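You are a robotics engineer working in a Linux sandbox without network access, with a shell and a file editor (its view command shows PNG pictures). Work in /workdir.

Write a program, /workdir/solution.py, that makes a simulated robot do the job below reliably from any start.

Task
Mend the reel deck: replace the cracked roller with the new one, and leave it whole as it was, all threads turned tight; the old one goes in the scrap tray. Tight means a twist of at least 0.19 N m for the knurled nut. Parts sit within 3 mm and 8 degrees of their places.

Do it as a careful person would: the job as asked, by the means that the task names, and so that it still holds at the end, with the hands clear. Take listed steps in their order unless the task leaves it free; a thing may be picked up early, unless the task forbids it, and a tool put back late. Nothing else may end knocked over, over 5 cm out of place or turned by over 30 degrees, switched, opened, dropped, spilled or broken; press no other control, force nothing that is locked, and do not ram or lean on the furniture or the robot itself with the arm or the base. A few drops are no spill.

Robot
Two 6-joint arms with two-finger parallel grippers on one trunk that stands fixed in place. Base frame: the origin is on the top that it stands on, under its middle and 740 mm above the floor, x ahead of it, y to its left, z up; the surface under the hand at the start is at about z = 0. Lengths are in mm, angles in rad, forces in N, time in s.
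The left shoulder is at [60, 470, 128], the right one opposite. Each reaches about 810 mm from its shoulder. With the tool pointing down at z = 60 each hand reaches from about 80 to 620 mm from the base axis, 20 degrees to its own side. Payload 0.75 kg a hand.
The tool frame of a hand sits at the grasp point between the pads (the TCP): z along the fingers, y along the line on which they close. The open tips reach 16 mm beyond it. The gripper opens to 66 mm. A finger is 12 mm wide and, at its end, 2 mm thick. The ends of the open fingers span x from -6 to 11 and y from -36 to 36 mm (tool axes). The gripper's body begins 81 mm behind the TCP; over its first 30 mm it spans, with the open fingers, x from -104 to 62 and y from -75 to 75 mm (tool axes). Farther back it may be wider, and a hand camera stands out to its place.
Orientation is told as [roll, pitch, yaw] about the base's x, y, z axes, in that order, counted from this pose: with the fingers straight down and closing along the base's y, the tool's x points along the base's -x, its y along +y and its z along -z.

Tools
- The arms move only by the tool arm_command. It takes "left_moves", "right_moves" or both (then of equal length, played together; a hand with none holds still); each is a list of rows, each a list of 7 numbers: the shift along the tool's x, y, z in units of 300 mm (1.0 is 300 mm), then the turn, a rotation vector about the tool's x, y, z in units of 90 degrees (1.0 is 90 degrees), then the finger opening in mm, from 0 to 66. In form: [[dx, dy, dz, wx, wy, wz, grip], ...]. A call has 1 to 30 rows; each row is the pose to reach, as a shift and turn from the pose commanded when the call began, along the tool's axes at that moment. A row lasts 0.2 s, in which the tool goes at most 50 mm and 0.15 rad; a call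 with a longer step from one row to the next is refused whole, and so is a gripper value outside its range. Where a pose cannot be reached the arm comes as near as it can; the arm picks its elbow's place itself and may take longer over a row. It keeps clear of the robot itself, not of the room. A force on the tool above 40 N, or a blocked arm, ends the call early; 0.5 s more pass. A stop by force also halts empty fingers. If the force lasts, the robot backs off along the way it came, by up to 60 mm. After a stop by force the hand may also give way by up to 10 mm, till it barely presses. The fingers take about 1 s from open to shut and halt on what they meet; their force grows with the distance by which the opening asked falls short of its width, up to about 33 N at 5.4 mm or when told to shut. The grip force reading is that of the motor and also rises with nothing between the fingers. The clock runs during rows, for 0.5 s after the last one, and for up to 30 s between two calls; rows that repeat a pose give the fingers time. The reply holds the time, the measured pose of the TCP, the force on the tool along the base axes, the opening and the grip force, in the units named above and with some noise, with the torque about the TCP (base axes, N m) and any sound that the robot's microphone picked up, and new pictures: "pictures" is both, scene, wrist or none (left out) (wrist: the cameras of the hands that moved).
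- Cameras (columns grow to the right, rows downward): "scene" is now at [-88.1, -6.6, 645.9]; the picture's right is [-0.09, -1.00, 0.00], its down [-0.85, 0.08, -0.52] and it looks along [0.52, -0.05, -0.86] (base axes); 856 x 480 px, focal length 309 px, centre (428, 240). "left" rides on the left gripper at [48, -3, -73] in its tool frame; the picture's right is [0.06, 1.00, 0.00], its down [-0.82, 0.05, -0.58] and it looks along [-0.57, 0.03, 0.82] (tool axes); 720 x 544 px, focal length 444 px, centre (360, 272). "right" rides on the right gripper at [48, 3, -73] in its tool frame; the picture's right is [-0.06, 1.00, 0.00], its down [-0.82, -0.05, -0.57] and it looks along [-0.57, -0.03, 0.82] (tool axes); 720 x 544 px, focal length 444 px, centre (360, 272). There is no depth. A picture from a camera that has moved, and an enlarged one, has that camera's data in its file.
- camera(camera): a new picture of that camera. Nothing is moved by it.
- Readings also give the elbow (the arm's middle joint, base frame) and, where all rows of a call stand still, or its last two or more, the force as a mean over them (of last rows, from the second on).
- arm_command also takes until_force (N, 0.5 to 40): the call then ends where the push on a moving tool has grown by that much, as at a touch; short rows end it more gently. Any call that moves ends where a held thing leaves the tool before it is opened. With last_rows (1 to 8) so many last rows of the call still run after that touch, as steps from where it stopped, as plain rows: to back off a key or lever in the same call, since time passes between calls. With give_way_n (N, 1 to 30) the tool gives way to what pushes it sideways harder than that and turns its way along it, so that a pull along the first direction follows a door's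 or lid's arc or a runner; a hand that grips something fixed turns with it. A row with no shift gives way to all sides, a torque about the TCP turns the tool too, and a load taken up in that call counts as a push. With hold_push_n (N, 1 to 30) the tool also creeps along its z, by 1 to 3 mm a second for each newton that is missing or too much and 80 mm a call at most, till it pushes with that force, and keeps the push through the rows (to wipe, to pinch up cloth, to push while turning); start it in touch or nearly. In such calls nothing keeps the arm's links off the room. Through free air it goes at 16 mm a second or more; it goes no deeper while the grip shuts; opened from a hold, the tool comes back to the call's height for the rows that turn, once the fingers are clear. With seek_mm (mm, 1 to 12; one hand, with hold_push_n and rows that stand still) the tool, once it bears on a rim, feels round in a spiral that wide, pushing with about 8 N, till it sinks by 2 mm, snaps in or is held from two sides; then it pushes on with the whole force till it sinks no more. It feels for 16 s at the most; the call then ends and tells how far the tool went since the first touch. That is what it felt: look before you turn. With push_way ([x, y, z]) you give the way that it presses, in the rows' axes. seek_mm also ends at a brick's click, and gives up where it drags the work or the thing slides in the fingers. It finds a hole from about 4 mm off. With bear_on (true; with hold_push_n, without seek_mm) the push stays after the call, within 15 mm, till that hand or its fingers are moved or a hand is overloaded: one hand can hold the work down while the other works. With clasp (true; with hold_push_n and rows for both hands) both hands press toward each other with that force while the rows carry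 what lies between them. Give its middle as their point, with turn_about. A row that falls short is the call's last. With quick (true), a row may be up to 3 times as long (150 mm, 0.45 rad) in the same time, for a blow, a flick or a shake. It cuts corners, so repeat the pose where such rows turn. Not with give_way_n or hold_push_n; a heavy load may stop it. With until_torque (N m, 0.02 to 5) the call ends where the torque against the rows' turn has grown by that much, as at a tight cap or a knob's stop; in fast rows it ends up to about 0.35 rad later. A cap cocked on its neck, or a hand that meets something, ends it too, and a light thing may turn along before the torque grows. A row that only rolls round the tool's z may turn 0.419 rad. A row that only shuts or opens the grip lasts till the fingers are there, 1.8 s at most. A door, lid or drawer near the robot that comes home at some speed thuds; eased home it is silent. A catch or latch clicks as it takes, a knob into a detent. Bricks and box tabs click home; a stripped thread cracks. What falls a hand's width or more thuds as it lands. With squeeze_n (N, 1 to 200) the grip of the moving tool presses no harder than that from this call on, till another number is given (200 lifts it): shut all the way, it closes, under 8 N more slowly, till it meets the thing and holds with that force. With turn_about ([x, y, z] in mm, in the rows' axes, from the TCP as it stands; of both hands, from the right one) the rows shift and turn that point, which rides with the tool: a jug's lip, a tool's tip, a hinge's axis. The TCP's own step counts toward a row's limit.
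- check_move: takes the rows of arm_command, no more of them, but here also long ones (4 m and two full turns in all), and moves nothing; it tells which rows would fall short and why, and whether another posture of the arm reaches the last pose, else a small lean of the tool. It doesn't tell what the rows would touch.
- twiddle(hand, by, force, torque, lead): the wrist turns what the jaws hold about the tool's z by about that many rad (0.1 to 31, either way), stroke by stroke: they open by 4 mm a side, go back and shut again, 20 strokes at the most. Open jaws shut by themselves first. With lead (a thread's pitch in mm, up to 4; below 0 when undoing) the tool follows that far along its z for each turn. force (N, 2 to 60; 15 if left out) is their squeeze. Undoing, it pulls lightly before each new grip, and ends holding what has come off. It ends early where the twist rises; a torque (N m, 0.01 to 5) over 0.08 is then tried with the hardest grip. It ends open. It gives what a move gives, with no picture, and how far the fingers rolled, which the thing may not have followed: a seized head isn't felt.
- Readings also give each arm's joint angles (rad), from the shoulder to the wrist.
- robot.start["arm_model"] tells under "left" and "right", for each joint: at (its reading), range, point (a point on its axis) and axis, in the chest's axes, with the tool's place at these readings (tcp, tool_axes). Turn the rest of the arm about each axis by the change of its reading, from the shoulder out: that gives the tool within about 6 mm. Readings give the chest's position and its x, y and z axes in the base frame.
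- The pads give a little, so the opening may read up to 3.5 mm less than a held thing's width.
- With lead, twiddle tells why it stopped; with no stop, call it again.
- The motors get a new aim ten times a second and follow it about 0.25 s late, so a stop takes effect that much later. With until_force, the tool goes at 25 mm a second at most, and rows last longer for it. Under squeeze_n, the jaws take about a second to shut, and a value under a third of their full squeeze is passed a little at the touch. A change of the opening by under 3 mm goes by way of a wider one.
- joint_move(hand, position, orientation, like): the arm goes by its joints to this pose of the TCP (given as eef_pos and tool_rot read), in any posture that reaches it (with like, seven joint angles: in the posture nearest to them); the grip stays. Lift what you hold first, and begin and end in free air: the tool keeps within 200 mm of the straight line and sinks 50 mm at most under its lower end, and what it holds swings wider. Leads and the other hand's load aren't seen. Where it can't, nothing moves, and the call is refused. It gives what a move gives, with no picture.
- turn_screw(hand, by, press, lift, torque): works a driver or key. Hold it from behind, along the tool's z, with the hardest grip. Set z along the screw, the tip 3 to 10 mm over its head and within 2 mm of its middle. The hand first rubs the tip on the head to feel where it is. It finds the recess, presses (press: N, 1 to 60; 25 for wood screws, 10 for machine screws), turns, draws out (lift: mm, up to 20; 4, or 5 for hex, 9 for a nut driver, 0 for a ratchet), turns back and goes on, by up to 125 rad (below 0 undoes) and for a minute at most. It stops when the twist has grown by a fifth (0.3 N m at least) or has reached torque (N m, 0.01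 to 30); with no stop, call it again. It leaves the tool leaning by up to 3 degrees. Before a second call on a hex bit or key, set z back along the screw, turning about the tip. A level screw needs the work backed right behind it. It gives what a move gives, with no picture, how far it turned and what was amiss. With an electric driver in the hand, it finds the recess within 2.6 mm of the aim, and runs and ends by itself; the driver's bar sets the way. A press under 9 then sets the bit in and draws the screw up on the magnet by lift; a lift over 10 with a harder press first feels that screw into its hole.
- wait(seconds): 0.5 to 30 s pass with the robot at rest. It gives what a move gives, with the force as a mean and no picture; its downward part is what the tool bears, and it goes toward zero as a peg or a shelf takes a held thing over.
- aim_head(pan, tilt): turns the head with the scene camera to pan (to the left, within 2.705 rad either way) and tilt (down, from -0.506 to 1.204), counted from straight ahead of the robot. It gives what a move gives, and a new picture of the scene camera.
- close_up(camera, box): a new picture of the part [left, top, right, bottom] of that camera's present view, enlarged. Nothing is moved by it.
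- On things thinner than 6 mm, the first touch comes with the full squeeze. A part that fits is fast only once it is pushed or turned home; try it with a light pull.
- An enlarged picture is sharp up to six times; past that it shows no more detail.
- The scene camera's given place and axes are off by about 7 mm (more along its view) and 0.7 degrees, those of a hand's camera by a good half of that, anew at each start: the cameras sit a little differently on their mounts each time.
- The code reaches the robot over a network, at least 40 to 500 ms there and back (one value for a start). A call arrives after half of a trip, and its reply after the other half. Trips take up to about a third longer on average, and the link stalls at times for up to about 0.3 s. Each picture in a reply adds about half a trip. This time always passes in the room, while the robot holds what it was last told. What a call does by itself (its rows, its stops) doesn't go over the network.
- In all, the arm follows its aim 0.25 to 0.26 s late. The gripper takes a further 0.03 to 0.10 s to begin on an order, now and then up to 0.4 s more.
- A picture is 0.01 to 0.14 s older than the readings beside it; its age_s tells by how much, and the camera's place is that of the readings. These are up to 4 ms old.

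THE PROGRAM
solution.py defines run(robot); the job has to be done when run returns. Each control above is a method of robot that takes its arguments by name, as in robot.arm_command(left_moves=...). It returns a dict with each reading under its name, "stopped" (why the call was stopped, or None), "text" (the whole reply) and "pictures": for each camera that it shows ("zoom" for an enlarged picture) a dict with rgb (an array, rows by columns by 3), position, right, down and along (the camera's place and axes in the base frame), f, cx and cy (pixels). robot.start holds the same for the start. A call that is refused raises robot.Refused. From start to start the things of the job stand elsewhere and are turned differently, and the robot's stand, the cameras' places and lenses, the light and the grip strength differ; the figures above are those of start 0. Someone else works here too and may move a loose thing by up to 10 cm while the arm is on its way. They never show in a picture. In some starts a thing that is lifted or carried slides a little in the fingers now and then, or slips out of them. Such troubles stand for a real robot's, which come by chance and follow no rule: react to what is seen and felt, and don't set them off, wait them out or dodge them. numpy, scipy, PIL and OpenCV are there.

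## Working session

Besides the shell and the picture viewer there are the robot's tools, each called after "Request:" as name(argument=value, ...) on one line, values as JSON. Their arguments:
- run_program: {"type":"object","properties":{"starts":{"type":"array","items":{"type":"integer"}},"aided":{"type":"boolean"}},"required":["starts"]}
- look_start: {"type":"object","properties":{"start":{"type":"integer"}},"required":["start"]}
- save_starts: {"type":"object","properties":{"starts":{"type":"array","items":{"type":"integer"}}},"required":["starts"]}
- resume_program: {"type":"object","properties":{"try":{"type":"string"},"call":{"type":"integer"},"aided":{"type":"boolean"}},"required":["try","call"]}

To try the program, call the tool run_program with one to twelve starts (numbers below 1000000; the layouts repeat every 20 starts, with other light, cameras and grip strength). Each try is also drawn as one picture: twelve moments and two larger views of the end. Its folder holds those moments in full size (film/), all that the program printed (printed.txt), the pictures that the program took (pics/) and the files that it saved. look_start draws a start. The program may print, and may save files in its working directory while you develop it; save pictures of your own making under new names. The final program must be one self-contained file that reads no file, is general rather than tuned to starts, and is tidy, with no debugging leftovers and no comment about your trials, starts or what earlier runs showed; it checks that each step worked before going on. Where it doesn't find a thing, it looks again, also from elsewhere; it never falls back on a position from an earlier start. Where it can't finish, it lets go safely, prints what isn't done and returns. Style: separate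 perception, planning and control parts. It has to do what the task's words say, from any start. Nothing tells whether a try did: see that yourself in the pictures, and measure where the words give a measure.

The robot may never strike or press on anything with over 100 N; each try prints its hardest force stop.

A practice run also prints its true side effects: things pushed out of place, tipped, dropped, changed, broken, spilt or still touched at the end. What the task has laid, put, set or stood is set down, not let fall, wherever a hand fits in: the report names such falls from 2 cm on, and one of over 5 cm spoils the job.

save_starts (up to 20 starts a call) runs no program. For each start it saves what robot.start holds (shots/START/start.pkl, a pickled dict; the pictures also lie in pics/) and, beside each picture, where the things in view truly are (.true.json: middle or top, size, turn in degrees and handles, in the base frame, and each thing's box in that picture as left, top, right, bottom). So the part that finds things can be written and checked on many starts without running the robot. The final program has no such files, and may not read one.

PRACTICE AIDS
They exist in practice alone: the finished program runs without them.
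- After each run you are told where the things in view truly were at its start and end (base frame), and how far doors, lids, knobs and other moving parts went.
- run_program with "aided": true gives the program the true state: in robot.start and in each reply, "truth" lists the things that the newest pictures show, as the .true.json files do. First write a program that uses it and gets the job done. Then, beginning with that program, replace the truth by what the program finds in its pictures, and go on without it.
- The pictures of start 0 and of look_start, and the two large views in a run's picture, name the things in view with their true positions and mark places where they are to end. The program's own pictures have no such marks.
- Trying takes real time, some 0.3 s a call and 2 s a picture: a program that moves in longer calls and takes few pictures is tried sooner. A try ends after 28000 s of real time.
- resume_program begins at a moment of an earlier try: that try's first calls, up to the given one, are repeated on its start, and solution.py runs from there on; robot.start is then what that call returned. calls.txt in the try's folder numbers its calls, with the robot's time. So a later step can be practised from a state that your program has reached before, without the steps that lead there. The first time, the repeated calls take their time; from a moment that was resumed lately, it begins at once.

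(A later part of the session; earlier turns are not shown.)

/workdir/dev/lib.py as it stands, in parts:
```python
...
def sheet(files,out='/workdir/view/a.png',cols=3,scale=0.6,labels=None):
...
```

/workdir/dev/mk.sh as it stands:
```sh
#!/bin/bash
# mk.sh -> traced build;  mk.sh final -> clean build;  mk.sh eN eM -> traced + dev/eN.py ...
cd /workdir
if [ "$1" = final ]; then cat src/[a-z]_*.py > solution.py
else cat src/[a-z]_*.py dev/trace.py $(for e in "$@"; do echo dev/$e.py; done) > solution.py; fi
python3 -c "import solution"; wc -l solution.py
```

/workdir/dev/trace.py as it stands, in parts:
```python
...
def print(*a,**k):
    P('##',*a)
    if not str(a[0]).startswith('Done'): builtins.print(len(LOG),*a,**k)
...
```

View /workdir/runs/041_start1018/film.png

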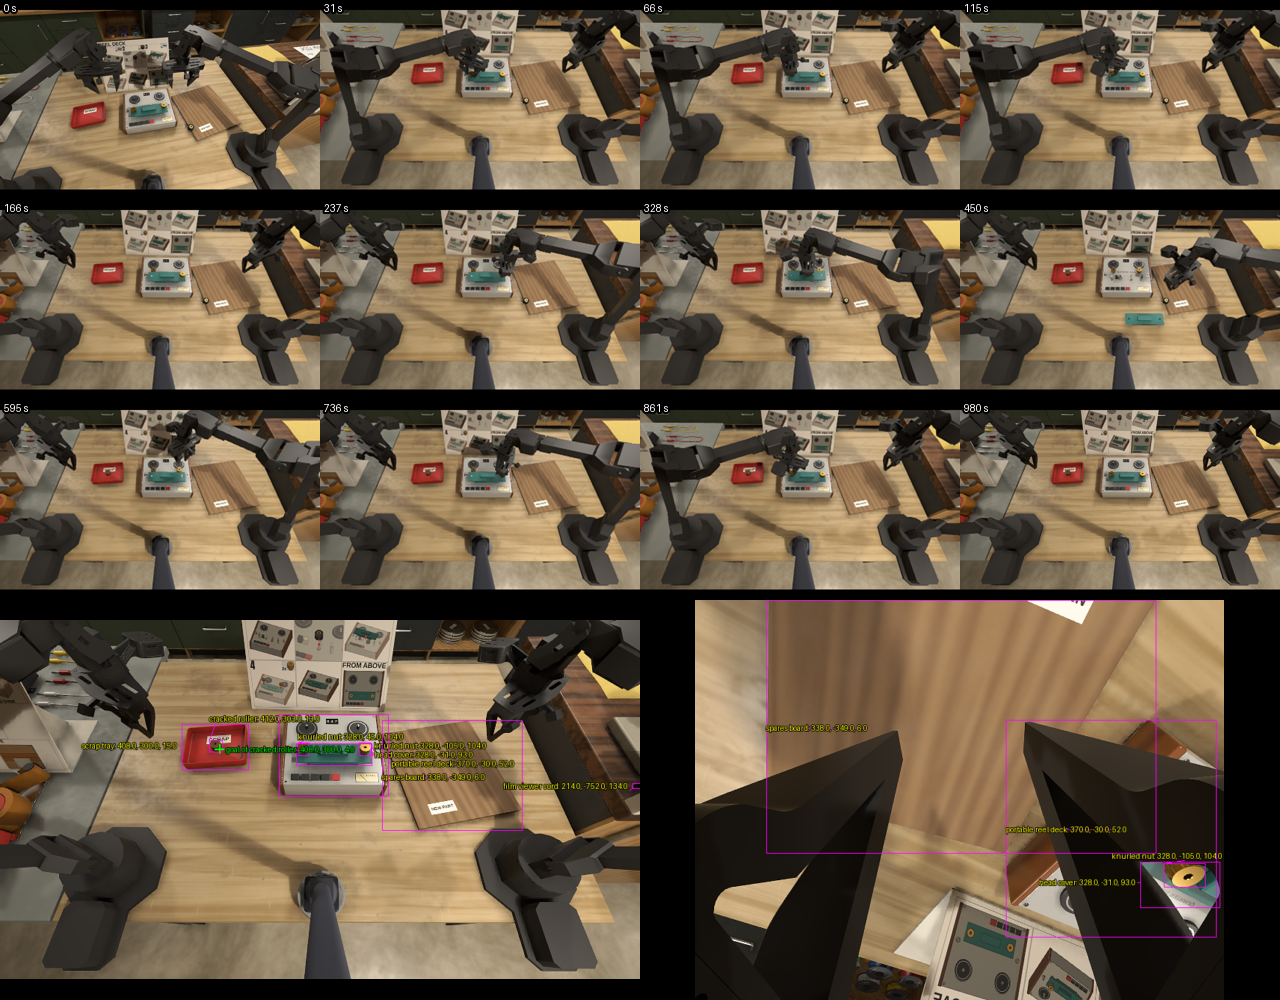

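```bash
cd /workdir
ls runs/041_start1017; tail -48 runs/041_start1017/calls.txt | cut -c1-170; cat dev/z1.py
```

```text
calls.txt
film
film.png
pics
printed.txt
solution.py
550 803.4 s arm_command
551 806.7 s arm_command
552 807.7 s arm_command
553 809.1 s arm_command
554 812.8 s arm_command
555 814.2 s arm_command
556 817.6 s arm_command
557 818.8 s arm_command
558 820.2 s arm_command
559 823.0 s arm_command
560 824.0 s arm_command
561 824.8 s joint_move
562 826.1 s arm_command
563 827.1 s arm_command
564 828.1 s arm_command
565 829.0 s arm_command
566 829.1 s camera
567 830.4 s arm_command
568 831.4 s arm_command
569 832.4 s arm_command
570 833.3 s arm_command
571 834.3 s arm_command
572 835.3 s arm_command
573 836.2 s arm_command
574 837.2 s arm_command
575 838.2 s arm_command
576 839.1 s arm_command
577 840.1 s arm_command
578 841.1 s arm_command
579 842.0 s arm_command
580 843.6 s arm_command
581 844.8 s arm_command
582 845.7 s arm_command
583 846.7 s arm_command
584 847.7 s arm_command
585 848.6 s arm_command
586 849.6 s arm_command
587 850.6 s arm_command
588 851.5 s arm_command
589 852.5 s arm_command
590 853.5 s arm_command
591 854.4 s arm_command
592 855.4 s arm_command
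593 856.4 s arm_command
594 858.3 s arm_command
595 862.1 s arm_command
596 863.1 s arm_command
597 863.1 s close_up
# z1.py RUN : twist readings of each tightening (free mean, then per grip the readings beyond it)
import sys,glob,re,numpy as np
for d in sorted(glob.glob(f'/workdir/runs/{int(sys.argv[1]):03d}_start*')):
    T=None; out=[]
    for l in open(d+'/trace.txt'):
        if re.search(r'\] *tighten ',l): T=[]; out.append((l.split()[-1],T))
        m=re.search(r'twist -> (\S+) w (\S+) wrist (\S+)',l)
        if m and T is not None: T.append([float(x) for x in m.groups()])
    for side,T in out:
        T=np.array(T); held=T[:,1]<30; starts=[k for k in range(len(T)) if held[k] and not held[k-1]]
        free=np.mean([T[k-j,0] for k in starts for j in (1,2,3)])
        gs=[]
        for k in starts:
            e=k
            while e<len(T) and held[e]: e+=1
            gs.append(f"{e-k}:{np.mean(T[k+1:k+5,0])-free:.2f}/{np.mean(T[e-4:e,0])-free:.2f}")
        print(d.split('start')[-1],side,f'free {free:.2f}',*gs)
```

```bash
cd /workdir && for s in 1017 1020 1023; do echo == $s; awk '$1>330 && $4!="arm_command"{printf "%s:%s ", $1, substr($4,1,3)}' runs/041_start$s/calls.txt; echo; done; cat > solution.py <<'E'
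def run(robot):
    print([(t["name"], t.get("centre"), t.get("yaw")) for t in robot.camera(camera="scene")["truth"] if "nut" in t["name"] or "roller" in t["name"]])
E
```

```text
== 1017
332:cam 333:clo 343:cam 344:clo 352:cam 353:clo 357:cam 361:cam 365:cam 370:cam 374:cam 376:cam 380:cam 382:cam 386:cam 388:cam 391:cam 412:cam 440:joi 446:cam 482:cam 486:cam 492:cam 497:cam 499:cam 501:cam 503:cam 507:cam 509:cam 512:cam 535:cam 561:joi 566:cam 597:clo 
== 1020
332:cam 334:cam 336:cam 343:cam 351:cam 352:clo 357:cam 358:clo 367:cam 368:clo 375:cam 376:clo 378:cam 379:clo 383:cam 387:cam 391:cam 398:cam 403:cam 406:cam 411:cam 413:cam 417:cam 419:cam 423:cam 447:cam 483:joi 492:cam 530:cam 534:cam 540:cam 545:cam 547:cam 551:cam 560:cam 562:cam 566:cam 568:cam 575:cam 599:cam 625:joi 629:cam 663:clo 
== 1023
334:cam 335:clo 341:cam 342:clo 344:cam 345:clo 349:cam 351:cam 353:cam 358:cam 359:clo 362:cam 363:clo 366:cam 367:clo 374:cam 375:clo 377:cam 378:clo 382:cam 389:cam 393:cam 398:cam 402:cam 404:cam 413:cam 416:cam 418:cam 422:cam 424:cam 427:cam 447:cam 475:joi 479:cam 514:cam 518:cam 523:cam 527:cam 529:cam 533:cam 535:cam 539:cam 541:cam 544:cam 566:cam 595:joi 599:cam 632:clo 
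```

Request:
resume_program(try="041_start1017", call=509, aided=true)

```text
start 1017: the program ran to its end; ended at 729 s after 1 calls; force stops 0; side effects: none; picture: runs/042_start1017/film.png
truly, at the start (base frame, mm): new roller middle [323.0, -333.0, 20.0], turned -12.0 degrees; head cover middle [328.0, -30.0, 94.0], turned -90.0 degrees; knurled nut middle [328.0, 45.0, 104.0], turned -90.0 degrees; knurled nut middle [328.0, -105.0, 104.0], turned -90.0 degrees; scrap tray inside top [322.0, 318.0, 4.0], turned -59.0 degrees; portable reel deck middle [370.0, -30.0, 52.0], turned -90.0 degrees; scrap tray middle [322.0, 318.0, 15.0], turned -59.0 degrees; spares board middle [373.0, -340.0, 6.0], turned -85.0 degrees; reel deck leaflet middle [664.0, 52.0, 133.0], turned -94.0 degrees
truly, at the end (base frame, mm): head cover middle [328.0, -30.0, 94.0], turned -90.0 degrees; knurled nut middle [328.0, 45.0, 110.0], turned -3.0 degrees; knurled nut middle [328.0, -105.0, 104.0], turned 159.0 degrees; cracked roller middle [324.0, 322.0, 13.0], turned -58.0 degrees; scrap tray inside top [323.0, 317.0, 4.0], turned -59.0 degrees; portable reel deck middle [370.0, -30.0, 52.0], turned -90.0 degrees; spares board middle [373.0, -340.0, 6.0], turned -85.0 degrees; scrap tray middle [323.0, 317.0, 15.0], turned -59.0 degrees; reel deck leaflet middle [664.0, 52.0, 133.0], turned -94.0 degrees; film viewer plug middle [197.0, -685.0, 215.0], turned 90.0 degrees; film viewer cord middle [214.0, -752.0, 134.0]; film viewer take-up reel middle [312.0, -779.0, 260.0], turned to 0.0 degrees (shut 0.0, open 360.0)
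truly, parts that move: film viewer take-up reel turns from 0 (shut) to 360 (open) degrees: 0 at the start, 0 to 0 on the way, 0 at the end
[('new roller', [328.0, -55.0, 75.0], -15.0), ('knurled nut', [328.0, 45.0, 110.0], -3.0), ('knurled nut', [328.0, -105.0, 104.0], 159.0), ('cracked roller', [324.0, 322.0, 13.0], -58.0)]
```

Request:
resume_program(try="041_start1020", call=568, aided=true)

```text
start 1020: the program ran to its end; ended at 827 s after 1 calls; force stops 0; side effects: none; picture: runs/043_start1020/film.png
truly, at the start (base frame, mm): new roller middle [395.0, -323.0, 20.0], turned -61.0 degrees; head cover middle [328.0, -30.0, 94.0], turned -90.0 degrees; knurled nut middle [328.0, 45.0, 104.0], turned -90.0 degrees; knurled nut middle [328.0, -105.0, 104.0], turned -90.0 degrees; scrap tray inside top [321.0, 264.0, 4.0], turned -70.0 degrees; portable reel deck middle [370.0, -30.0, 52.0], turned -90.0 degrees; scrap tray middle [321.0, 264.0, 15.0], turned -70.0 degrees; spares board middle [370.0, -383.0, 6.0], turned -96.0 degrees; reel deck leaflet middle [655.0, -11.0, 133.0], turned -91.0 degrees
truly, at the end (base frame, mm): head cover middle [328.0, -30.0, 94.0], turned -90.0 degrees; knurled nut middle [328.0, 45.0, 110.0], turned -3.0 degrees; knurled nut middle [328.0, -105.0, 104.0], turned 154.0 degrees; cracked roller middle [322.0, 270.0, 13.0], turned -91.0 degrees; scrap tray inside top [321.0, 264.0, 4.0], turned -70.0 degrees; portable reel deck middle [370.0, -30.0, 52.0], turned -90.0 degrees; spares board middle [370.0, -383.0, 6.0], turned -96.0 degrees; scrap tray middle [321.0, 264.0, 15.0], turned -70.0 degrees; reel deck leaflet middle [655.0, -11.0, 133.0], turned -91.0 degrees
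[('new roller', [328.0, -55.0, 75.0], -55.0), ('knurled nut', [328.0, 45.0, 110.0], -3.0), ('knurled nut', [328.0, -105.0, 104.0], 154.0), ('cracked roller', [322.0, 270.0, 13.0], -91.0)]
```

Request:
resume_program(try="041_start1023", call=424, aided=true)

```text
start 1023: the program ran to its end; ended at 731 s after 1 calls; force stops 0; side effects: none; picture: runs/044_start1023/film.png
truly, at the start (base frame, mm): new roller middle [231.0, -276.0, 20.0], turned -26.0 degrees; head cover middle [328.0, 20.0, 94.0], turned -90.0 degrees; knurled nut middle [328.0, 95.0, 104.0], turned -90.0 degrees; knurled nut middle [328.0, -55.0, 104.0], turned -90.0 degrees; scrap tray inside top [437.0, 302.0, 4.0], turned -76.0 degrees; portable reel deck middle [370.0, 20.0, 52.0], turned -90.0 degrees; spares board middle [328.0, -284.0, 6.0], turned -86.0 degrees; scrap tray middle [437.0, 302.0, 15.0], turned -76.0 degrees; reel deck leaflet middle [662.0, -12.0, 133.0], turned -95.0 degrees
truly, at the end (base frame, mm): head cover middle [328.0, 20.0, 94.0], turned -90.0 degrees; knurled nut middle [377.0, 88.0, 74.0], turned -149.0 degrees; knurled nut middle [328.0, -55.0, 110.0], turned 166.0 degrees; cracked roller middle [446.0, 309.0, 13.0], turned -80.0 degrees; scrap tray inside top [439.0, 302.0, 4.0], turned -76.0 degrees; portable reel deck middle [370.0, 20.0, 52.0], turned -90.0 degrees; spares board middle [328.0, -284.0, 6.0], turned -86.0 degrees; scrap tray middle [439.0, 302.0, 15.0], turned -76.0 degrees; reel deck leaflet middle [662.0, -12.0, 133.0], turned -95.0 degrees
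truly, parts that move: film viewer take-up reel turns from 0 (shut) to 360 (open) degrees: 0 at the start, 0 to 0 on the way, 0 at the end
[('knurled nut', [377.0, 88.0, 74.0], -149.0), ('knurled nut', [328.0, -55.0, 110.0], 166.0), ('cracked roller', [446.0, 309.0, 13.0], -80.0)]
```

```bash
cd /workdir && cp backup/final_041.py solution.py
```

```text
(no output)
```

Request:
run_program(starts=[1024,1025,1026,1027,1028,1029,1030,1031,1032,1033,1034,1035], aided=false)

```text
start 1024: the program ran to its end; ended at 1000 s after 652 calls; force stops 0; side effects: none; picture: runs/045_start1024/film.png
truly, at the start (base frame, mm): new roller middle [381.0, -307.0, 20.0], turned -8.0 degrees; head cover middle [328.0, 20.0, 94.0], turned -90.0 degrees; knurled nut middle [328.0, 95.0, 104.0], turned -90.0 degrees; knurled nut middle [328.0, -55.0, 104.0], turned -90.0 degrees; scrap tray inside top [326.0, 343.0, 4.0], turned -120.0 degrees; portable reel deck middle [370.0, 20.0, 52.0], turned -90.0 degrees; scrap tray middle [326.0, 343.0, 15.0], turned -120.0 degrees; spares board middle [376.0, -325.0, 6.0], turned -90.0 degrees; reel deck leaflet middle [656.0, -53.0, 133.0], turned -88.0 degrees
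truly, at the end (base frame, mm): head cover middle [328.0, 20.0, 93.0], turned -90.0 degrees; knurled nut middle [328.0, 95.0, 104.0], turned -27.0 degrees; knurled nut middle [328.0, -55.0, 104.0], turned 150.0 degrees; cracked roller middle [330.0, 346.0, 13.0], turned -81.0 degrees; scrap tray inside top [329.0, 342.0, 4.0], turned -120.0 degrees; scrap tray middle [329.0, 342.0, 15.0], turned -120.0 degrees; spares board middle [376.0, -325.0, 6.0], turned -90.0 degrees; film viewer plug middle [197.0, -635.0, 215.0], turned 90.0 degrees; film viewer cord middle [214.0, -702.0, 134.0]; film viewer take-up reel middle [312.0, -729.0, 260.0], turned to 0.0 degrees (shut 0.0, open 360.0); portable reel deck middle [370.0, 20.0, 52.0], turned -90.0 degrees
truly, parts that move: film viewer take-up reel turns from 0 (shut) to 360 (open) degrees: 0 at the start, 0 to 0 on the way, 0 at the end
Done: find the things.
Done: take off the left nut.
Done: take off the right nut.
Done: take off the cover.
Done: stand the nuts up.
Done: put the cracked roller in the scrap tray.
Done: fit the new roller.
Done: fit the cover.
Done: fit and tighten the right nut.
Done: fit and tighten the left nut.
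Done: bring the hands clear.

start 1025: the program ran to its end; ended at 956 s after 632 calls; force stops 0; side effects: none; picture: runs/045_start1025/film.png
truly, at the start (base frame, mm): new roller middle [227.0, -334.0, 20.0], turned -54.0 degrees; head cover middle [278.0, 20.0, 94.0], turned -90.0 degrees; knurled nut middle [278.0, 95.0, 104.0], turned -90.0 degrees; knurled nut middle [278.0, -55.0, 104.0], turned -90.0 degrees; scrap tray inside top [349.0, 305.0, 4.0], turned -85.0 degrees; portable reel deck middle [320.0, 20.0, 52.0], turned -90.0 degrees; scrap tray middle [349.0, 305.0, 15.0], turned -85.0 degrees; spares board middle [296.0, -310.0, 6.0], turned -95.0 degrees; reel deck leaflet middle [600.0, 144.0, 133.0], turned -86.0 degrees
truly, at the end (base frame, mm): head cover middle [277.0, 21.0, 93.0], turned -90.0 degrees; knurled nut middle [278.0, 95.0, 104.0], turned -31.0 degrees; knurled nut middle [278.0, -55.0, 104.0], turned 94.0 degrees; cracked roller middle [354.0, 311.0, 13.0], turned -80.0 degrees; scrap tray inside top [351.0, 305.0, 4.0], turned -85.0 degrees; spares board middle [296.0, -310.0, 6.0], turned -95.0 degrees; scrap tray middle [351.0, 305.0, 15.0], turned -85.0 degrees; film viewer plug middle [147.0, -635.0, 215.0], turned 90.0 degrees; film viewer take-up reel middle [262.0, -729.0, 260.0], turned to 0.0 degrees (shut 0.0, open 360.0); film viewer cord middle [164.0, -702.0, 134.0]; portable reel deck middle [320.0, 20.0, 52.0], turned -90.0 degrees; reel deck leaflet middle [600.0, 144.0, 133.0], turned -86.0 degrees
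truly, parts that move: film viewer take-up reel turns from 0 (shut) to 360 (open) degrees: 0 at the start, 0 to 0 on the way, 0 at the end
Done: find the things.
Done: take off the left nut.
Done: take off the right nut.
Done: take off the cover.
Done: stand the nuts up.
Done: put the cracked roller in the scrap tray.
Done: fit the new roller.
Done: fit the cover.
Done: fit and tighten the right nut.
Done: fit and tighten the left nut.
Done: bring the hands clear.

start 1026: the program ran to its end; ended at 1037 s after 696 calls; force stops 0; side effects: none; picture: runs/045_start1026/film.png
truly, at the start (base frame, mm): new roller middle [214.0, -251.0, 20.0], turned -140.0 degrees; head cover middle [278.0, 20.0, 94.0], turned -90.0 degrees; knurled nut middle [278.0, 95.0, 104.0], turned -90.0 degrees; knurled nut middle [278.0, -55.0, 104.0], turned -90.0 degrees; scrap tray inside top [415.0, 337.0, 4.0], turned -84.0 degrees; portable reel deck middle [320.0, 20.0, 52.0], turned -90.0 degrees; spares board middle [316.0, -291.0, 6.0], turned -86.0 degrees; scrap tray middle [415.0, 337.0, 15.0], turned -84.0 degrees; reel deck leaflet middle [595.0, -11.0, 133.0], turned -89.0 degrees
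truly, at the end (base frame, mm): head cover middle [278.0, 21.0, 93.0], turned -90.0 degrees; knurled nut middle [278.0, 95.0, 104.0], turned -45.0 degrees; knurled nut middle [278.0, -55.0, 104.0], turned -48.0 degrees; cracked roller middle [420.0, 337.0, 13.0], turned -78.0 degrees; scrap tray inside top [415.0, 334.0, 4.0], turned -84.0 degrees; spares board middle [316.0, -291.0, 6.0], turned -86.0 degrees; scrap tray middle [415.0, 334.0, 15.0], turned -84.0 degrees; film viewer plug middle [147.0, -635.0, 215.0], turned 90.0 degrees; film viewer take-up reel middle [262.0, -729.0, 260.0], turned to 0.0 degrees (shut 0.0, open 360.0); film viewer cord middle [164.0, -702.0, 134.0]; portable reel deck middle [320.0, 20.0, 52.0], turned -90.0 degrees
truly, parts that move: film viewer take-up reel turns from 0 (shut) to 360 (open) degrees: 0 at the start, 0 to 0 on the way, 0 at the end
Done: find the things.
Done: take off the left nut.
Done: take off the right nut.
Done: take off the cover.
Done: stand the nuts up.
Done: put the cracked roller in the scrap tray.
Done: fit the new roller.
Done: fit the cover.
Done: fit and tighten the right nut.
Done: fit and tighten the left nut.
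Done: bring the hands clear.

start 1027: the program ran to its end; ended at 1082 s after 718 calls; force stops 0; side effects: none; picture: runs/045_start1027/film.png
truly, at the start (base frame, mm): new roller middle [282.0, -271.0, 20.0], turned 141.0 degrees; head cover middle [328.0, -30.0, 94.0], turned -90.0 degrees; knurled nut middle [328.0, 45.0, 104.0], turned -90.0 degrees; knurled nut middle [328.0, -105.0, 104.0], turned -90.0 degrees; scrap tray inside top [332.0, 245.0, 4.0], turned -76.0 degrees; portable reel deck middle [370.0, -30.0, 52.0], turned -90.0 degrees; scrap tray middle [332.0, 245.0, 15.0], turned -76.0 degrees; spares board middle [369.0, -362.0, 6.0], turned -87.0 degrees; reel deck leaflet middle [672.0, 60.0, 133.0], turned -93.0 degrees
truly, at the end (base frame, mm): head cover middle [329.0, -30.0, 93.0], turned -90.0 degrees; knurled nut middle [328.0, 45.0, 104.0], turned 104.0 degrees; knurled nut middle [328.0, -105.0, 104.0], turned 149.0 degrees; cracked roller middle [339.0, 252.0, 13.0], turned -68.0 degrees; scrap tray inside top [332.0, 244.0, 4.0], turned -76.0 degrees; spares board middle [369.0, -362.0, 6.0], turned -87.0 degrees; scrap tray middle [332.0, 244.0, 15.0], turned -76.0 degrees; film viewer plug middle [197.0, -685.0, 215.0], turned 90.0 degrees; portable reel deck middle [370.0, -30.0, 52.0], turned -90.0 degrees; film viewer cord middle [214.0, -752.0, 134.0]; film viewer take-up reel middle [312.0, -779.0, 260.0], turned to 0.0 degrees (shut 0.0, open 360.0)
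truly, parts that move: film viewer take-up reel turns from 0 (shut) to 360 (open) degrees: 0 at the start, 0 to 0 on the way, 0 at the end
Done: find the things.
Done: take off the left nut.
Done: take off the right nut.
Done: take off the cover.
Done: stand the nuts up.
Done: put the cracked roller in the scrap tray.
Done: fit the new roller.
Done: fit the cover.
Done: fit and tighten the right nut.
Done: fit and tighten the left nut.
Done: bring the hands clear.

start 1028: the program ran to its end; ended at 1076 s after 768 calls; force stops 0; side effects: none; picture: runs/045_start1028/film.png
truly, at the start (base frame, mm): new roller middle [297.0, -315.0, 20.0], turned -28.0 degrees; head cover middle [278.0, -80.0, 94.0], turned -90.0 degrees; knurled nut middle [278.0, -5.0, 104.0], turned -90.0 degrees; knurled nut middle [278.0, -155.0, 104.0], turned -90.0 degrees; scrap tray inside top [359.0, 234.0, 4.0], turned -95.0 degrees; portable reel deck middle [320.0, -80.0, 52.0], turned -90.0 degrees; spares board middle [296.0, -394.0, 6.0], turned -97.0 degrees; scrap tray middle [359.0, 234.0, 15.0], turned -95.0 degrees; red tape gun middle [109.0, 724.0, 29.0], turned 10.0 degrees
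truly, at the end (base frame, mm): head cover middle [278.0, -80.0, 93.0], turned -90.0 degrees; knurled nut middle [278.0, -5.0, 104.0], turned -87.0 degrees; knurled nut middle [278.0, -155.0, 104.0], turned 141.0 degrees; cracked roller middle [362.0, 236.0, 13.0], turned -136.0 degrees; scrap tray inside top [360.0, 233.0, 4.0], turned -95.0 degrees; spares board middle [296.0, -394.0, 6.0], turned -97.0 degrees; scrap tray middle [360.0, 233.0, 15.0], turned -95.0 degrees; portable reel deck middle [320.0, -80.0, 52.0], turned -90.0 degrees
Done: find the things.
Done: take off the left nut.
Done: take off the right nut.
Done: take off the cover.
Done: stand the nuts up.
Done: put the cracked roller in the scrap tray.
the new roller is not where it was seen; trying again
the new roller does not go over its pins; trying again
Done: fit the new roller.
Done: fit the cover.
Done: fit and tighten the right nut.
Done: fit and tighten the left nut.
Done: bring the hands clear.

start 1029: the program ran to its end; ended at 1074 s after 648 calls; force stops 0; side effects: none; picture: runs/045_start1029/film.png
truly, at the start (base frame, mm): new roller middle [336.0, -370.0, 20.0], turned 135.0 degrees; head cover middle [328.0, -30.0, 94.0], turned -90.0 degrees; knurled nut middle [328.0, 45.0, 104.0], turned -90.0 degrees; knurled nut middle [328.0, -105.0, 104.0], turned -90.0 degrees; scrap tray inside top [357.0, 312.0, 4.0], turned -58.0 degrees; portable reel deck middle [370.0, -30.0, 52.0], turned -90.0 degrees; reel deck leaflet middle [619.0, 92.0, 133.0], turned -87.0 degrees; scrap tray middle [357.0, 312.0, 15.0], turned -58.0 degrees; spares board middle [340.0, -363.0, 6.0], turned -78.0 degrees
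truly, at the end (base frame, mm): head cover middle [327.0, -30.0, 93.0], turned -90.0 degrees; knurled nut middle [328.0, 45.0, 104.0], turned -38.0 degrees; knurled nut middle [328.0, -105.0, 104.0], turned 157.0 degrees; cracked roller middle [360.0, 318.0, 13.0], turned -68.0 degrees; scrap tray inside top [359.0, 311.0, 4.0], turned -58.0 degrees; spares board middle [340.0, -363.0, 6.0], turned -78.0 degrees; scrap tray middle [359.0, 311.0, 15.0], turned -58.0 degrees; portable reel deck middle [370.0, -30.0, 52.0], turned -90.0 degrees; reel deck leaflet middle [619.0, 92.0, 133.0], turned -87.0 degrees
Done: find the things.
Done: take off the left nut.
Done: take off the right nut.
Done: take off the cover.
Done: stand the nuts up.
Done: put the cracked roller in the scrap tray.
Done: fit the new roller.
Done: fit the cover.
Done: fit and tighten the right nut.
Done: fit and tighten the left nut.
Done: bring the hands clear.

start 1030: the program ran to its end; ended at 1117 s after 744 calls; force stops 0; side effects: none; picture: runs/045_start1030/film.png
truly, at the start (base frame, mm): new roller middle [277.0, -259.0, 20.0], turned 142.0 degrees; head cover middle [278.0, 20.0, 94.0], turned -90.0 degrees; knurled nut middle [278.0, 95.0, 104.0], turned -90.0 degrees; knurled nut middle [278.0, -55.0, 104.0], turned -90.0 degrees; scrap tray inside top [428.0, 337.0, 4.0], turned -97.0 degrees; portable reel deck middle [320.0, 20.0, 52.0], turned -90.0 degrees; spares board middle [330.0, -288.0, 6.0], turned -91.0 degrees; scrap tray middle [428.0, 337.0, 15.0], turned -97.0 degrees; reel deck leaflet middle [609.0, -5.0, 133.0], turned -87.0 degrees
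truly, at the end (base frame, mm): head cover middle [278.0, 21.0, 93.0], turned -90.0 degrees; knurled nut middle [278.0, 95.0, 104.0], turned -28.0 degrees; knurled nut middle [278.0, -55.0, 104.0], turned 125.0 degrees; cracked roller middle [434.0, 345.0, 13.0], turned -81.0 degrees; scrap tray inside top [428.0, 337.0, 4.0], turned -97.0 degrees; spares board middle [330.0, -288.0, 6.0], turned -91.0 degrees; scrap tray middle [428.0, 337.0, 15.0], turned -97.0 degrees; film viewer cord middle [164.0, -702.0, 134.0]; portable reel deck middle [320.0, 20.0, 52.0], turned -90.0 degrees
Done: find the things.
Done: take off the left nut.
the right nut slipped out of the fingers; trying again
Done: take off the right nut.
Done: take off the cover.
the right nut slipped out of the fingers; trying again
Done: stand the nuts up.
Done: put the cracked roller in the scrap tray.
Done: fit the new roller.
Done: fit the cover.
Done: fit and tighten the right nut.
Done: fit and tighten the left nut.
Done: bring the hands clear.

start 1031: the program ran to its end; ended at 927 s after 632 calls; force stops 0; side effects: none; picture: runs/045_start1031/film.png
truly, at the start (base frame, mm): new roller middle [330.0, -298.0, 20.0], turned -54.0 degrees; head cover middle [278.0, -80.0, 94.0], turned -90.0 degrees; knurled nut middle [278.0, -5.0, 104.0], turned -90.0 degrees; knurled nut middle [278.0, -155.0, 104.0], turned -90.0 degrees; scrap tray inside top [321.0, 226.0, 4.0], turned -91.0 degrees; portable reel deck middle [320.0, -80.0, 52.0], turned -90.0 degrees; scrap tray middle [321.0, 226.0, 15.0], turned -91.0 degrees; spares board middle [306.0, -389.0, 6.0], turned -90.0 degrees; reel deck leaflet middle [611.0, -83.0, 133.0], turned -92.0 degrees
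truly, at the end (base frame, mm): head cover middle [278.0, -80.0, 93.0], turned -90.0 degrees; knurled nut middle [278.0, -5.0, 104.0], turned -25.0 degrees; knurled nut middle [278.0, -155.0, 104.0], turned 164.0 degrees; cracked roller middle [324.0, 226.0, 13.0], turned -158.0 degrees; scrap tray inside top [322.0, 225.0, 4.0], turned -91.0 degrees; spares board middle [306.0, -389.0, 6.0], turned -90.0 degrees; scrap tray middle [322.0, 225.0, 15.0], turned -91.0 degrees; portable reel deck middle [320.0, -80.0, 52.0], turned -90.0 degrees
Done: find the things.
Done: take off the left nut.
Done: take off the right nut.
Done: take off the cover.
Done: stand the nuts up.
Done: put the cracked roller in the scrap tray.
Done: fit the new roller.
the cover slipped out of the fingers; trying again
Done: fit the cover.
Done: fit and tighten the right nut.
Done: fit and tighten the left nut.
Done: bring the hands clear.

start 1032: the program ran to its end; ended at 1013 s after 590 calls; force stops 0; side effects: none; picture: runs/045_start1032/film.png
truly, at the start (base frame, mm): new roller middle [349.0, -302.0, 20.0], turned -104.0 degrees; head cover middle [278.0, 20.0, 94.0], turned -90.0 degrees; knurled nut middle [278.0, 95.0, 104.0], turned -90.0 degrees; knurled nut middle [278.0, -55.0, 104.0], turned -90.0 degrees; scrap tray inside top [320.0, 351.0, 4.0], turned -101.0 degrees; portable reel deck middle [320.0, 20.0, 52.0], turned -90.0 degrees; spares board middle [317.0, -325.0, 6.0], turned -97.0 degrees; reel deck leaflet middle [571.0, 89.0, 133.0], turned -94.0 degrees; scrap tray middle [320.0, 351.0, 15.0], turned -101.0 degrees
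truly, at the end (base frame, mm): head cover middle [278.0, 19.0, 93.0], turned -90.0 degrees; knurled nut middle [278.0, 95.0, 104.0], turned 149.0 degrees; knurled nut middle [278.0, -55.0, 104.0], turned 151.0 degrees; cracked roller middle [324.0, 360.0, 13.0], turned -80.0 degrees; scrap tray inside top [321.0, 351.0, 4.0], turned -101.0 degrees; scrap tray middle [321.0, 351.0, 15.0], turned -101.0 degrees; spares board middle [317.0, -325.0, 6.0], turned -97.0 degrees; film viewer plug middle [147.0, -635.0, 215.0], turned 90.0 degrees; film viewer cord middle [164.0, -702.0, 134.0]; portable reel deck middle [320.0, 20.0, 52.0], turned -90.0 degrees; reel deck leaflet middle [571.0, 89.0, 133.0], turned -94.0 degrees
Done: find the things.
Done: take off the left nut.
Done: take off the right nut.
Done: take off the cover.
Done: stand the nuts up.
Done: put the cracked roller in the scrap tray.
Done: fit the new roller.
Done: fit the cover.
Done: fit and tighten the right nut.
Done: fit and tighten the left nut.
Done: bring the hands clear.

start 1033: the program ran to its end; ended at 964 s after 661 calls; force stops 0; side effects: none; picture: runs/045_start1033/film.png
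truly, at the start (base frame, mm): new roller middle [193.0, -339.0, 20.0], turned -137.0 degrees; head cover middle [278.0, -30.0, 94.0], turned -90.0 degrees; knurled nut middle [278.0, 45.0, 104.0], turned -90.0 degrees; knurled nut middle [278.0, -105.0, 104.0], turned -90.0 degrees; scrap tray inside top [288.0, 300.0, 4.0], turned -95.0 degrees; portable reel deck middle [320.0, -30.0, 52.0], turned -90.0 degrees; spares board middle [293.0, -332.0, 6.0], turned -86.0 degrees; scrap tray middle [288.0, 300.0, 15.0], turned -95.0 degrees; reel deck leaflet middle [620.0, 7.0, 133.0], turned -93.0 degrees
truly, at the end (base frame, mm): head cover middle [278.0, -30.0, 93.0], turned -90.0 degrees; knurled nut middle [278.0, 45.0, 104.0], turned 136.0 degrees; knurled nut middle [278.0, -105.0, 104.0], turned 112.0 degrees; cracked roller middle [288.0, 299.0, 13.0], turned -77.0 degrees; scrap tray inside top [288.0, 299.0, 4.0], turned -95.0 degrees; scrap tray middle [288.0, 299.0, 15.0], turned -95.0 degrees; spares board middle [293.0, -332.0, 6.0], turned -86.0 degrees; portable reel deck middle [320.0, -30.0, 52.0], turned -90.0 degrees; film viewer cord middle [164.0, -752.0, 134.0]
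Done: find the things.
Done: take off the left nut.
Done: take off the right nut.
Done: take off the cover.
Done: stand the nuts up.
Done: put the cracked roller in the scrap tray.
Done: fit the new roller.
Done: fit the cover.
Done: fit and tighten the right nut.
Done: fit and tighten the left nut.
Done: bring the hands clear.

start 1034: the program ran to its end; ended at 904 s after 632 calls; force stops 0; side effects: none; picture: runs/045_start1034/film.png
truly, at the start (base frame, mm): new roller middle [191.0, -259.0, 20.0], turned 49.0 degrees; head cover middle [278.0, 20.0, 94.0], turned -90.0 degrees; knurled nut middle [278.0, 95.0, 104.0], turned -90.0 degrees; knurled nut middle [278.0, -55.0, 104.0], turned -90.0 degrees; scrap tray inside top [292.0, 355.0, 4.0], turned -59.0 degrees; portable reel deck middle [320.0, 20.0, 52.0], turned -90.0 degrees; scrap tray middle [292.0, 355.0, 15.0], turned -59.0 degrees; reel deck leaflet middle [573.0, 54.0, 133.0], turned -91.0 degrees; spares board middle [276.0, -293.0, 6.0], turned -91.0 degrees
truly, at the end (base frame, mm): head cover middle [278.0, 20.0, 93.0], turned -90.0 degrees; knurled nut middle [278.0, 95.0, 104.0], turned 158.0 degrees; knurled nut middle [278.0, -55.0, 104.0], turned 91.0 degrees; cracked roller middle [293.0, 355.0, 13.0], turned -78.0 degrees; scrap tray inside top [292.0, 355.0, 4.0], turned -59.0 degrees; scrap tray middle [292.0, 355.0, 15.0], turned -59.0 degrees; spares board middle [276.0, -293.0, 6.0], turned -91.0 degrees; film viewer plug middle [147.0, -635.0, 215.0], turned 90.0 degrees; film viewer cord middle [164.0, -702.0, 134.0]; film viewer take-up reel middle [262.0, -729.0, 260.0], turned to 0.0 degrees (shut 0.0, open 360.0); portable reel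 deck middle [320.0, 20.0, 52.0], turned -90.0 degrees; reel deck leaflet middle [573.0, 54.0, 133.0], turned -91.0 degrees
truly, parts that move: film viewer take-up reel turns from 0 (shut) to 360 (open) degrees: 0 at the start, 0 to 0 on the way, 0 at the end
Done: find the things.
Done: take off the left nut.
Done: take off the right nut.
Done: take off the cover.
Done: stand the nuts up.
Done: put the cracked roller in the scrap tray.
Done: fit the new roller.
Done: fit the cover.
Done: fit and tighten the right nut.
Done: fit and tighten the left nut.
Done: bring the hands clear.

start 1035: the program ran to its end; ended at 938 s after 639 calls; force stops 0; side effects: none; picture: runs/045_start1035/film.png
truly, at the start (base frame, mm): new roller middle [235.0, -218.0, 20.0], turned 71.0 degrees; head cover middle [328.0, -30.0, 94.0], turned -90.0 degrees; knurled nut middle [328.0, 45.0, 104.0], turned -90.0 degrees; knurled nut middle [328.0, -105.0, 104.0], turned -90.0 degrees; scrap tray inside top [462.0, 261.0, 4.0], turned -88.0 degrees; portable reel deck middle [370.0, -30.0, 52.0], turned -90.0 degrees; scrap tray middle [462.0, 261.0, 15.0], turned -88.0 degrees; spares board middle [344.0, -346.0, 6.0], turned -95.0 degrees; reel deck leaflet middle [658.0, 10.0, 133.0], turned -92.0 degrees
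truly, at the end (base frame, mm): head cover middle [328.0, -30.0, 93.0], turned -90.0 degrees; knurled nut middle [328.0, 45.0, 104.0], turned -28.0 degrees; knurled nut middle [328.0, -105.0, 104.0], turned 156.0 degrees; cracked roller middle [469.0, 269.0, 13.0], turned -57.0 degrees; scrap tray inside top [462.0, 261.0, 4.0], turned -88.0 degrees; spares board middle [344.0, -346.0, 6.0], turned -95.0 degrees; scrap tray middle [462.0, 261.0, 15.0], turned -88.0 degrees; portable reel deck middle [370.0, -30.0, 52.0], turned -90.0 degrees; film viewer cord middle [214.0, -752.0, 134.0]
Done: find the things.
Done: take off the left nut.
Done: take off the right nut.
Done: take off the cover.
Done: stand the nuts up.
Done: put the cracked roller in the scrap tray.
Done: fit the new roller.
Done: fit the cover.
Done: fit and tighten the right nut.
Done: fit and tighten the left nut.
Done: bring the hands clear.
```

```bash
cd /workdir
awk '$1>235 && $1<480 && $4!="arm_command"{printf "%s:%s ", $1, substr($4,1,3)}' runs/045_start1028/calls.txt; echo; ls runs/045_start1028/pics/*.png | xargs -n1 basename | sort -n | awk -F_ '$1>280 && $1<600' | tr '\n' ' '
```

```text
241:cam 246:cam 253:cam 255:cam 260:cam 268:clo 270:cam 275:cam 276:clo 282:cam 284:cam 287:clo 288:clo 289:clo 292:cam 294:cam 296:cam 302:cam 312:cam 314:cam 318:cam 320:cam 323:cam 331:cam 333:cam 337:cam 343:cam 345:cam 348:cam 350:cam 352:cam 354:clo 364:cam 383:cam 385:cam 387:cam 393:cam 401:cam 403:cam 407:cam 409:cam 413:cam 418:cam 420:cam 425:cam 429:cam 430:clo 433:cam 434:clo 441:cam 442:clo 445:cam 446:clo 448:cam 449:clo 453:cam 457:cam 461:cam 467:cam 472:cam 474:cam 
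285_right.png 292_left.png 295_left.png 300_left.png 308_zoom.png 310_left.png 316_left.png 317_zoom.png 323_right.png 325_right.png 329_zoom.png 330_zoom.png 331_zoom.png 334_right.png 336_right.png 338_right.png 345_right.png 355_right.png 357_right.png 361_right.png 363_right.png 366_right.png 375_right.png 377_right.png 381_right.png 387_right.png 389_right.png 392_right.png 394_right.png 396_right.png 398_zoom.png 409_right.png 429_right.png 431_right.png 433_right.png 439_right.png 447_right.png 449_right.png 454_right.png 456_right.png 460_right.png 465_right.png 467_right.png 472_right.png 477_right.png 478_zoom.png 481_right.png 482_zoom.png 489_right.png 490_zoom.png 493_right.png 494_zoom.png 496_right.png 497_zoom.png 501_right.png 505_right.png 510_right.png 516_right.png 521_right.png 523_right.png 530_right.png 539_right.png 541_right.png 546_right.png 548_right.png 551_right.png 582_right.png 
```

```bash
cd /workdir && python3 - <<'E'
exec(open('/workdir/dev/lib.py').read())
ks=[338,345,355,357,361,363,366,381,387,396,409,429,433,439,447,449]
ims=[np.array(Image.open(f'runs/045_start1028/pics/{k}_right.png').convert('RGB'))[60:300,200:520] for k in ks]
sheet(ims,cols=4,scale=1,labels=ks)
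E
```

```text
(no output)
```

View /workdir/view/a.png

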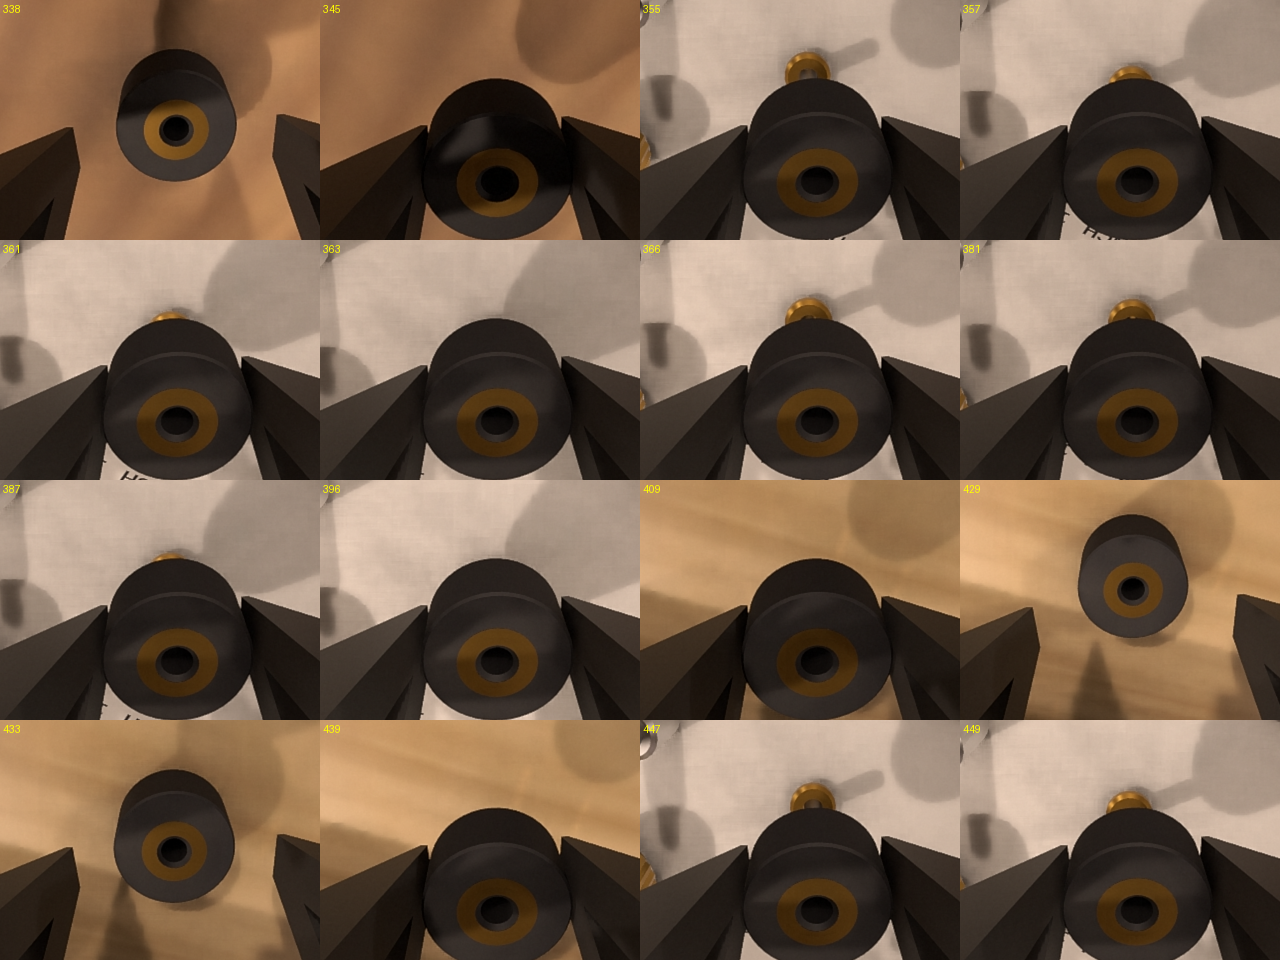

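```bash
cd /workdir && dev/mk.sh
```

```text
1870 solution.py
```

Request:
run_program(starts=[1028,1027,1026], aided=true)

```text
start 1028: the program ran to its end; ended at 921 s after 656 calls; force stops 0; side effects: none; picture: runs/046_start1028/film.png
truly, at the start (base frame, mm): new roller middle [297.0, -315.0, 20.0], turned -28.0 degrees; head cover middle [278.0, -80.0, 94.0], turned -90.0 degrees; knurled nut middle [278.0, -5.0, 104.0], turned -90.0 degrees; knurled nut middle [278.0, -155.0, 104.0], turned -90.0 degrees; scrap tray inside top [359.0, 234.0, 4.0], turned -95.0 degrees; portable reel deck middle [320.0, -80.0, 52.0], turned -90.0 degrees; spares board middle [296.0, -394.0, 6.0], turned -97.0 degrees; scrap tray middle [359.0, 234.0, 15.0], turned -95.0 degrees; red tape gun middle [109.0, 724.0, 29.0], turned 10.0 degrees
truly, at the end (base frame, mm): head cover middle [279.0, -79.0, 93.0], turned -90.0 degrees; knurled nut middle [278.0, -5.0, 104.0], turned -91.0 degrees; knurled nut middle [278.0, -155.0, 104.0], turned 160.0 degrees; cracked roller middle [360.0, 239.0, 13.0], turned -136.0 degrees; scrap tray inside top [359.0, 234.0, 4.0], turned -95.0 degrees; spares board middle [296.0, -394.0, 6.0], turned -97.0 degrees; scrap tray middle [359.0, 234.0, 15.0], turned -95.0 degrees; portable reel deck middle [320.0, -80.0, 52.0], turned -90.0 degrees

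start 1027: the program ran to its end; ended at 1102 s after 744 calls; force stops 0; side effects: none; picture: runs/046_start1027/film.png
truly, at the start (base frame, mm): new roller middle [282.0, -271.0, 20.0], turned 141.0 degrees; head cover middle [328.0, -30.0, 94.0], turned -90.0 degrees; knurled nut middle [328.0, 45.0, 104.0], turned -90.0 degrees; knurled nut middle [328.0, -105.0, 104.0], turned -90.0 degrees; scrap tray inside top [332.0, 245.0, 4.0], turned -76.0 degrees; portable reel deck middle [370.0, -30.0, 52.0], turned -90.0 degrees; scrap tray middle [332.0, 245.0, 15.0], turned -76.0 degrees; spares board middle [369.0, -362.0, 6.0], turned -87.0 degrees; reel deck leaflet middle [672.0, 60.0, 133.0], turned -93.0 degrees
truly, at the end (base frame, mm): head cover middle [328.0, -31.0, 93.0], turned -90.0 degrees; knurled nut middle [328.0, 45.0, 104.0], turned 140.0 degrees; knurled nut middle [328.0, -105.0, 104.0], turned 158.0 degrees; cracked roller middle [339.0, 252.0, 13.0], turned -135.0 degrees; scrap tray inside top [335.0, 245.0, 4.0], turned -76.0 degrees; spares board middle [369.0, -362.0, 6.0], turned -87.0 degrees; scrap tray middle [335.0, 245.0, 15.0], turned -76.0 degrees; film viewer plug middle [197.0, -685.0, 215.0], turned 90.0 degrees; portable reel deck middle [370.0, -30.0, 52.0], turned -90.0 degrees; film viewer cord middle [214.0, -752.0, 134.0]; film viewer take-up reel middle [312.0, -779.0, 260.0], turned to 0.0 degrees (shut 0.0, open 360.0)
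truly, parts that move: film viewer take-up reel turns from 0 (shut) to 360 (open) degrees: 0 at the start, 0 to 0 on the way, 0 at the end
566 the left nut slipped out of the fingers; trying again

start 1026: the program ran to its end; ended at 1011 s after 695 calls; force stops 0; side effects: none; picture: runs/046_start1026/film.png
truly, at the start (base frame, mm): new roller middle [214.0, -251.0, 20.0], turned -140.0 degrees; head cover middle [278.0, 20.0, 94.0], turned -90.0 degrees; knurled nut middle [278.0, 95.0, 104.0], turned -90.0 degrees; knurled nut middle [278.0, -55.0, 104.0], turned -90.0 degrees; scrap tray inside top [415.0, 337.0, 4.0], turned -84.0 degrees; portable reel deck middle [320.0, 20.0, 52.0], turned -90.0 degrees; spares board middle [316.0, -291.0, 6.0], turned -86.0 degrees; scrap tray middle [415.0, 337.0, 15.0], turned -84.0 degrees; reel deck leaflet middle [595.0, -11.0, 133.0], turned -89.0 degrees
truly, at the end (base frame, mm): head cover middle [278.0, 19.0, 93.0], turned -90.0 degrees; knurled nut middle [278.0, 95.0, 104.0], turned 152.0 degrees; knurled nut middle [278.0, -55.0, 104.0], turned 130.0 degrees; cracked roller middle [421.0, 340.0, 13.0], turned -78.0 degrees; scrap tray inside top [416.0, 337.0, 4.0], turned -84.0 degrees; spares board middle [316.0, -291.0, 6.0], turned -86.0 degrees; scrap tray middle [416.0, 337.0, 15.0], turned -84.0 degrees; film viewer plug middle [147.0, -635.0, 215.0], turned 90.0 degrees; film viewer take-up reel middle [262.0, -729.0, 260.0], turned to 0.0 degrees (shut 0.0, open 360.0); film viewer cord middle [164.0, -702.0, 134.0]; portable reel deck middle [320.0, 20.0, 52.0], turned -90.0 degrees
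truly, parts that move: film viewer take-up reel turns from 0 (shut) to 360 (open) degrees: 0 at the start, 0 to 0 on the way, 0 at the end
```

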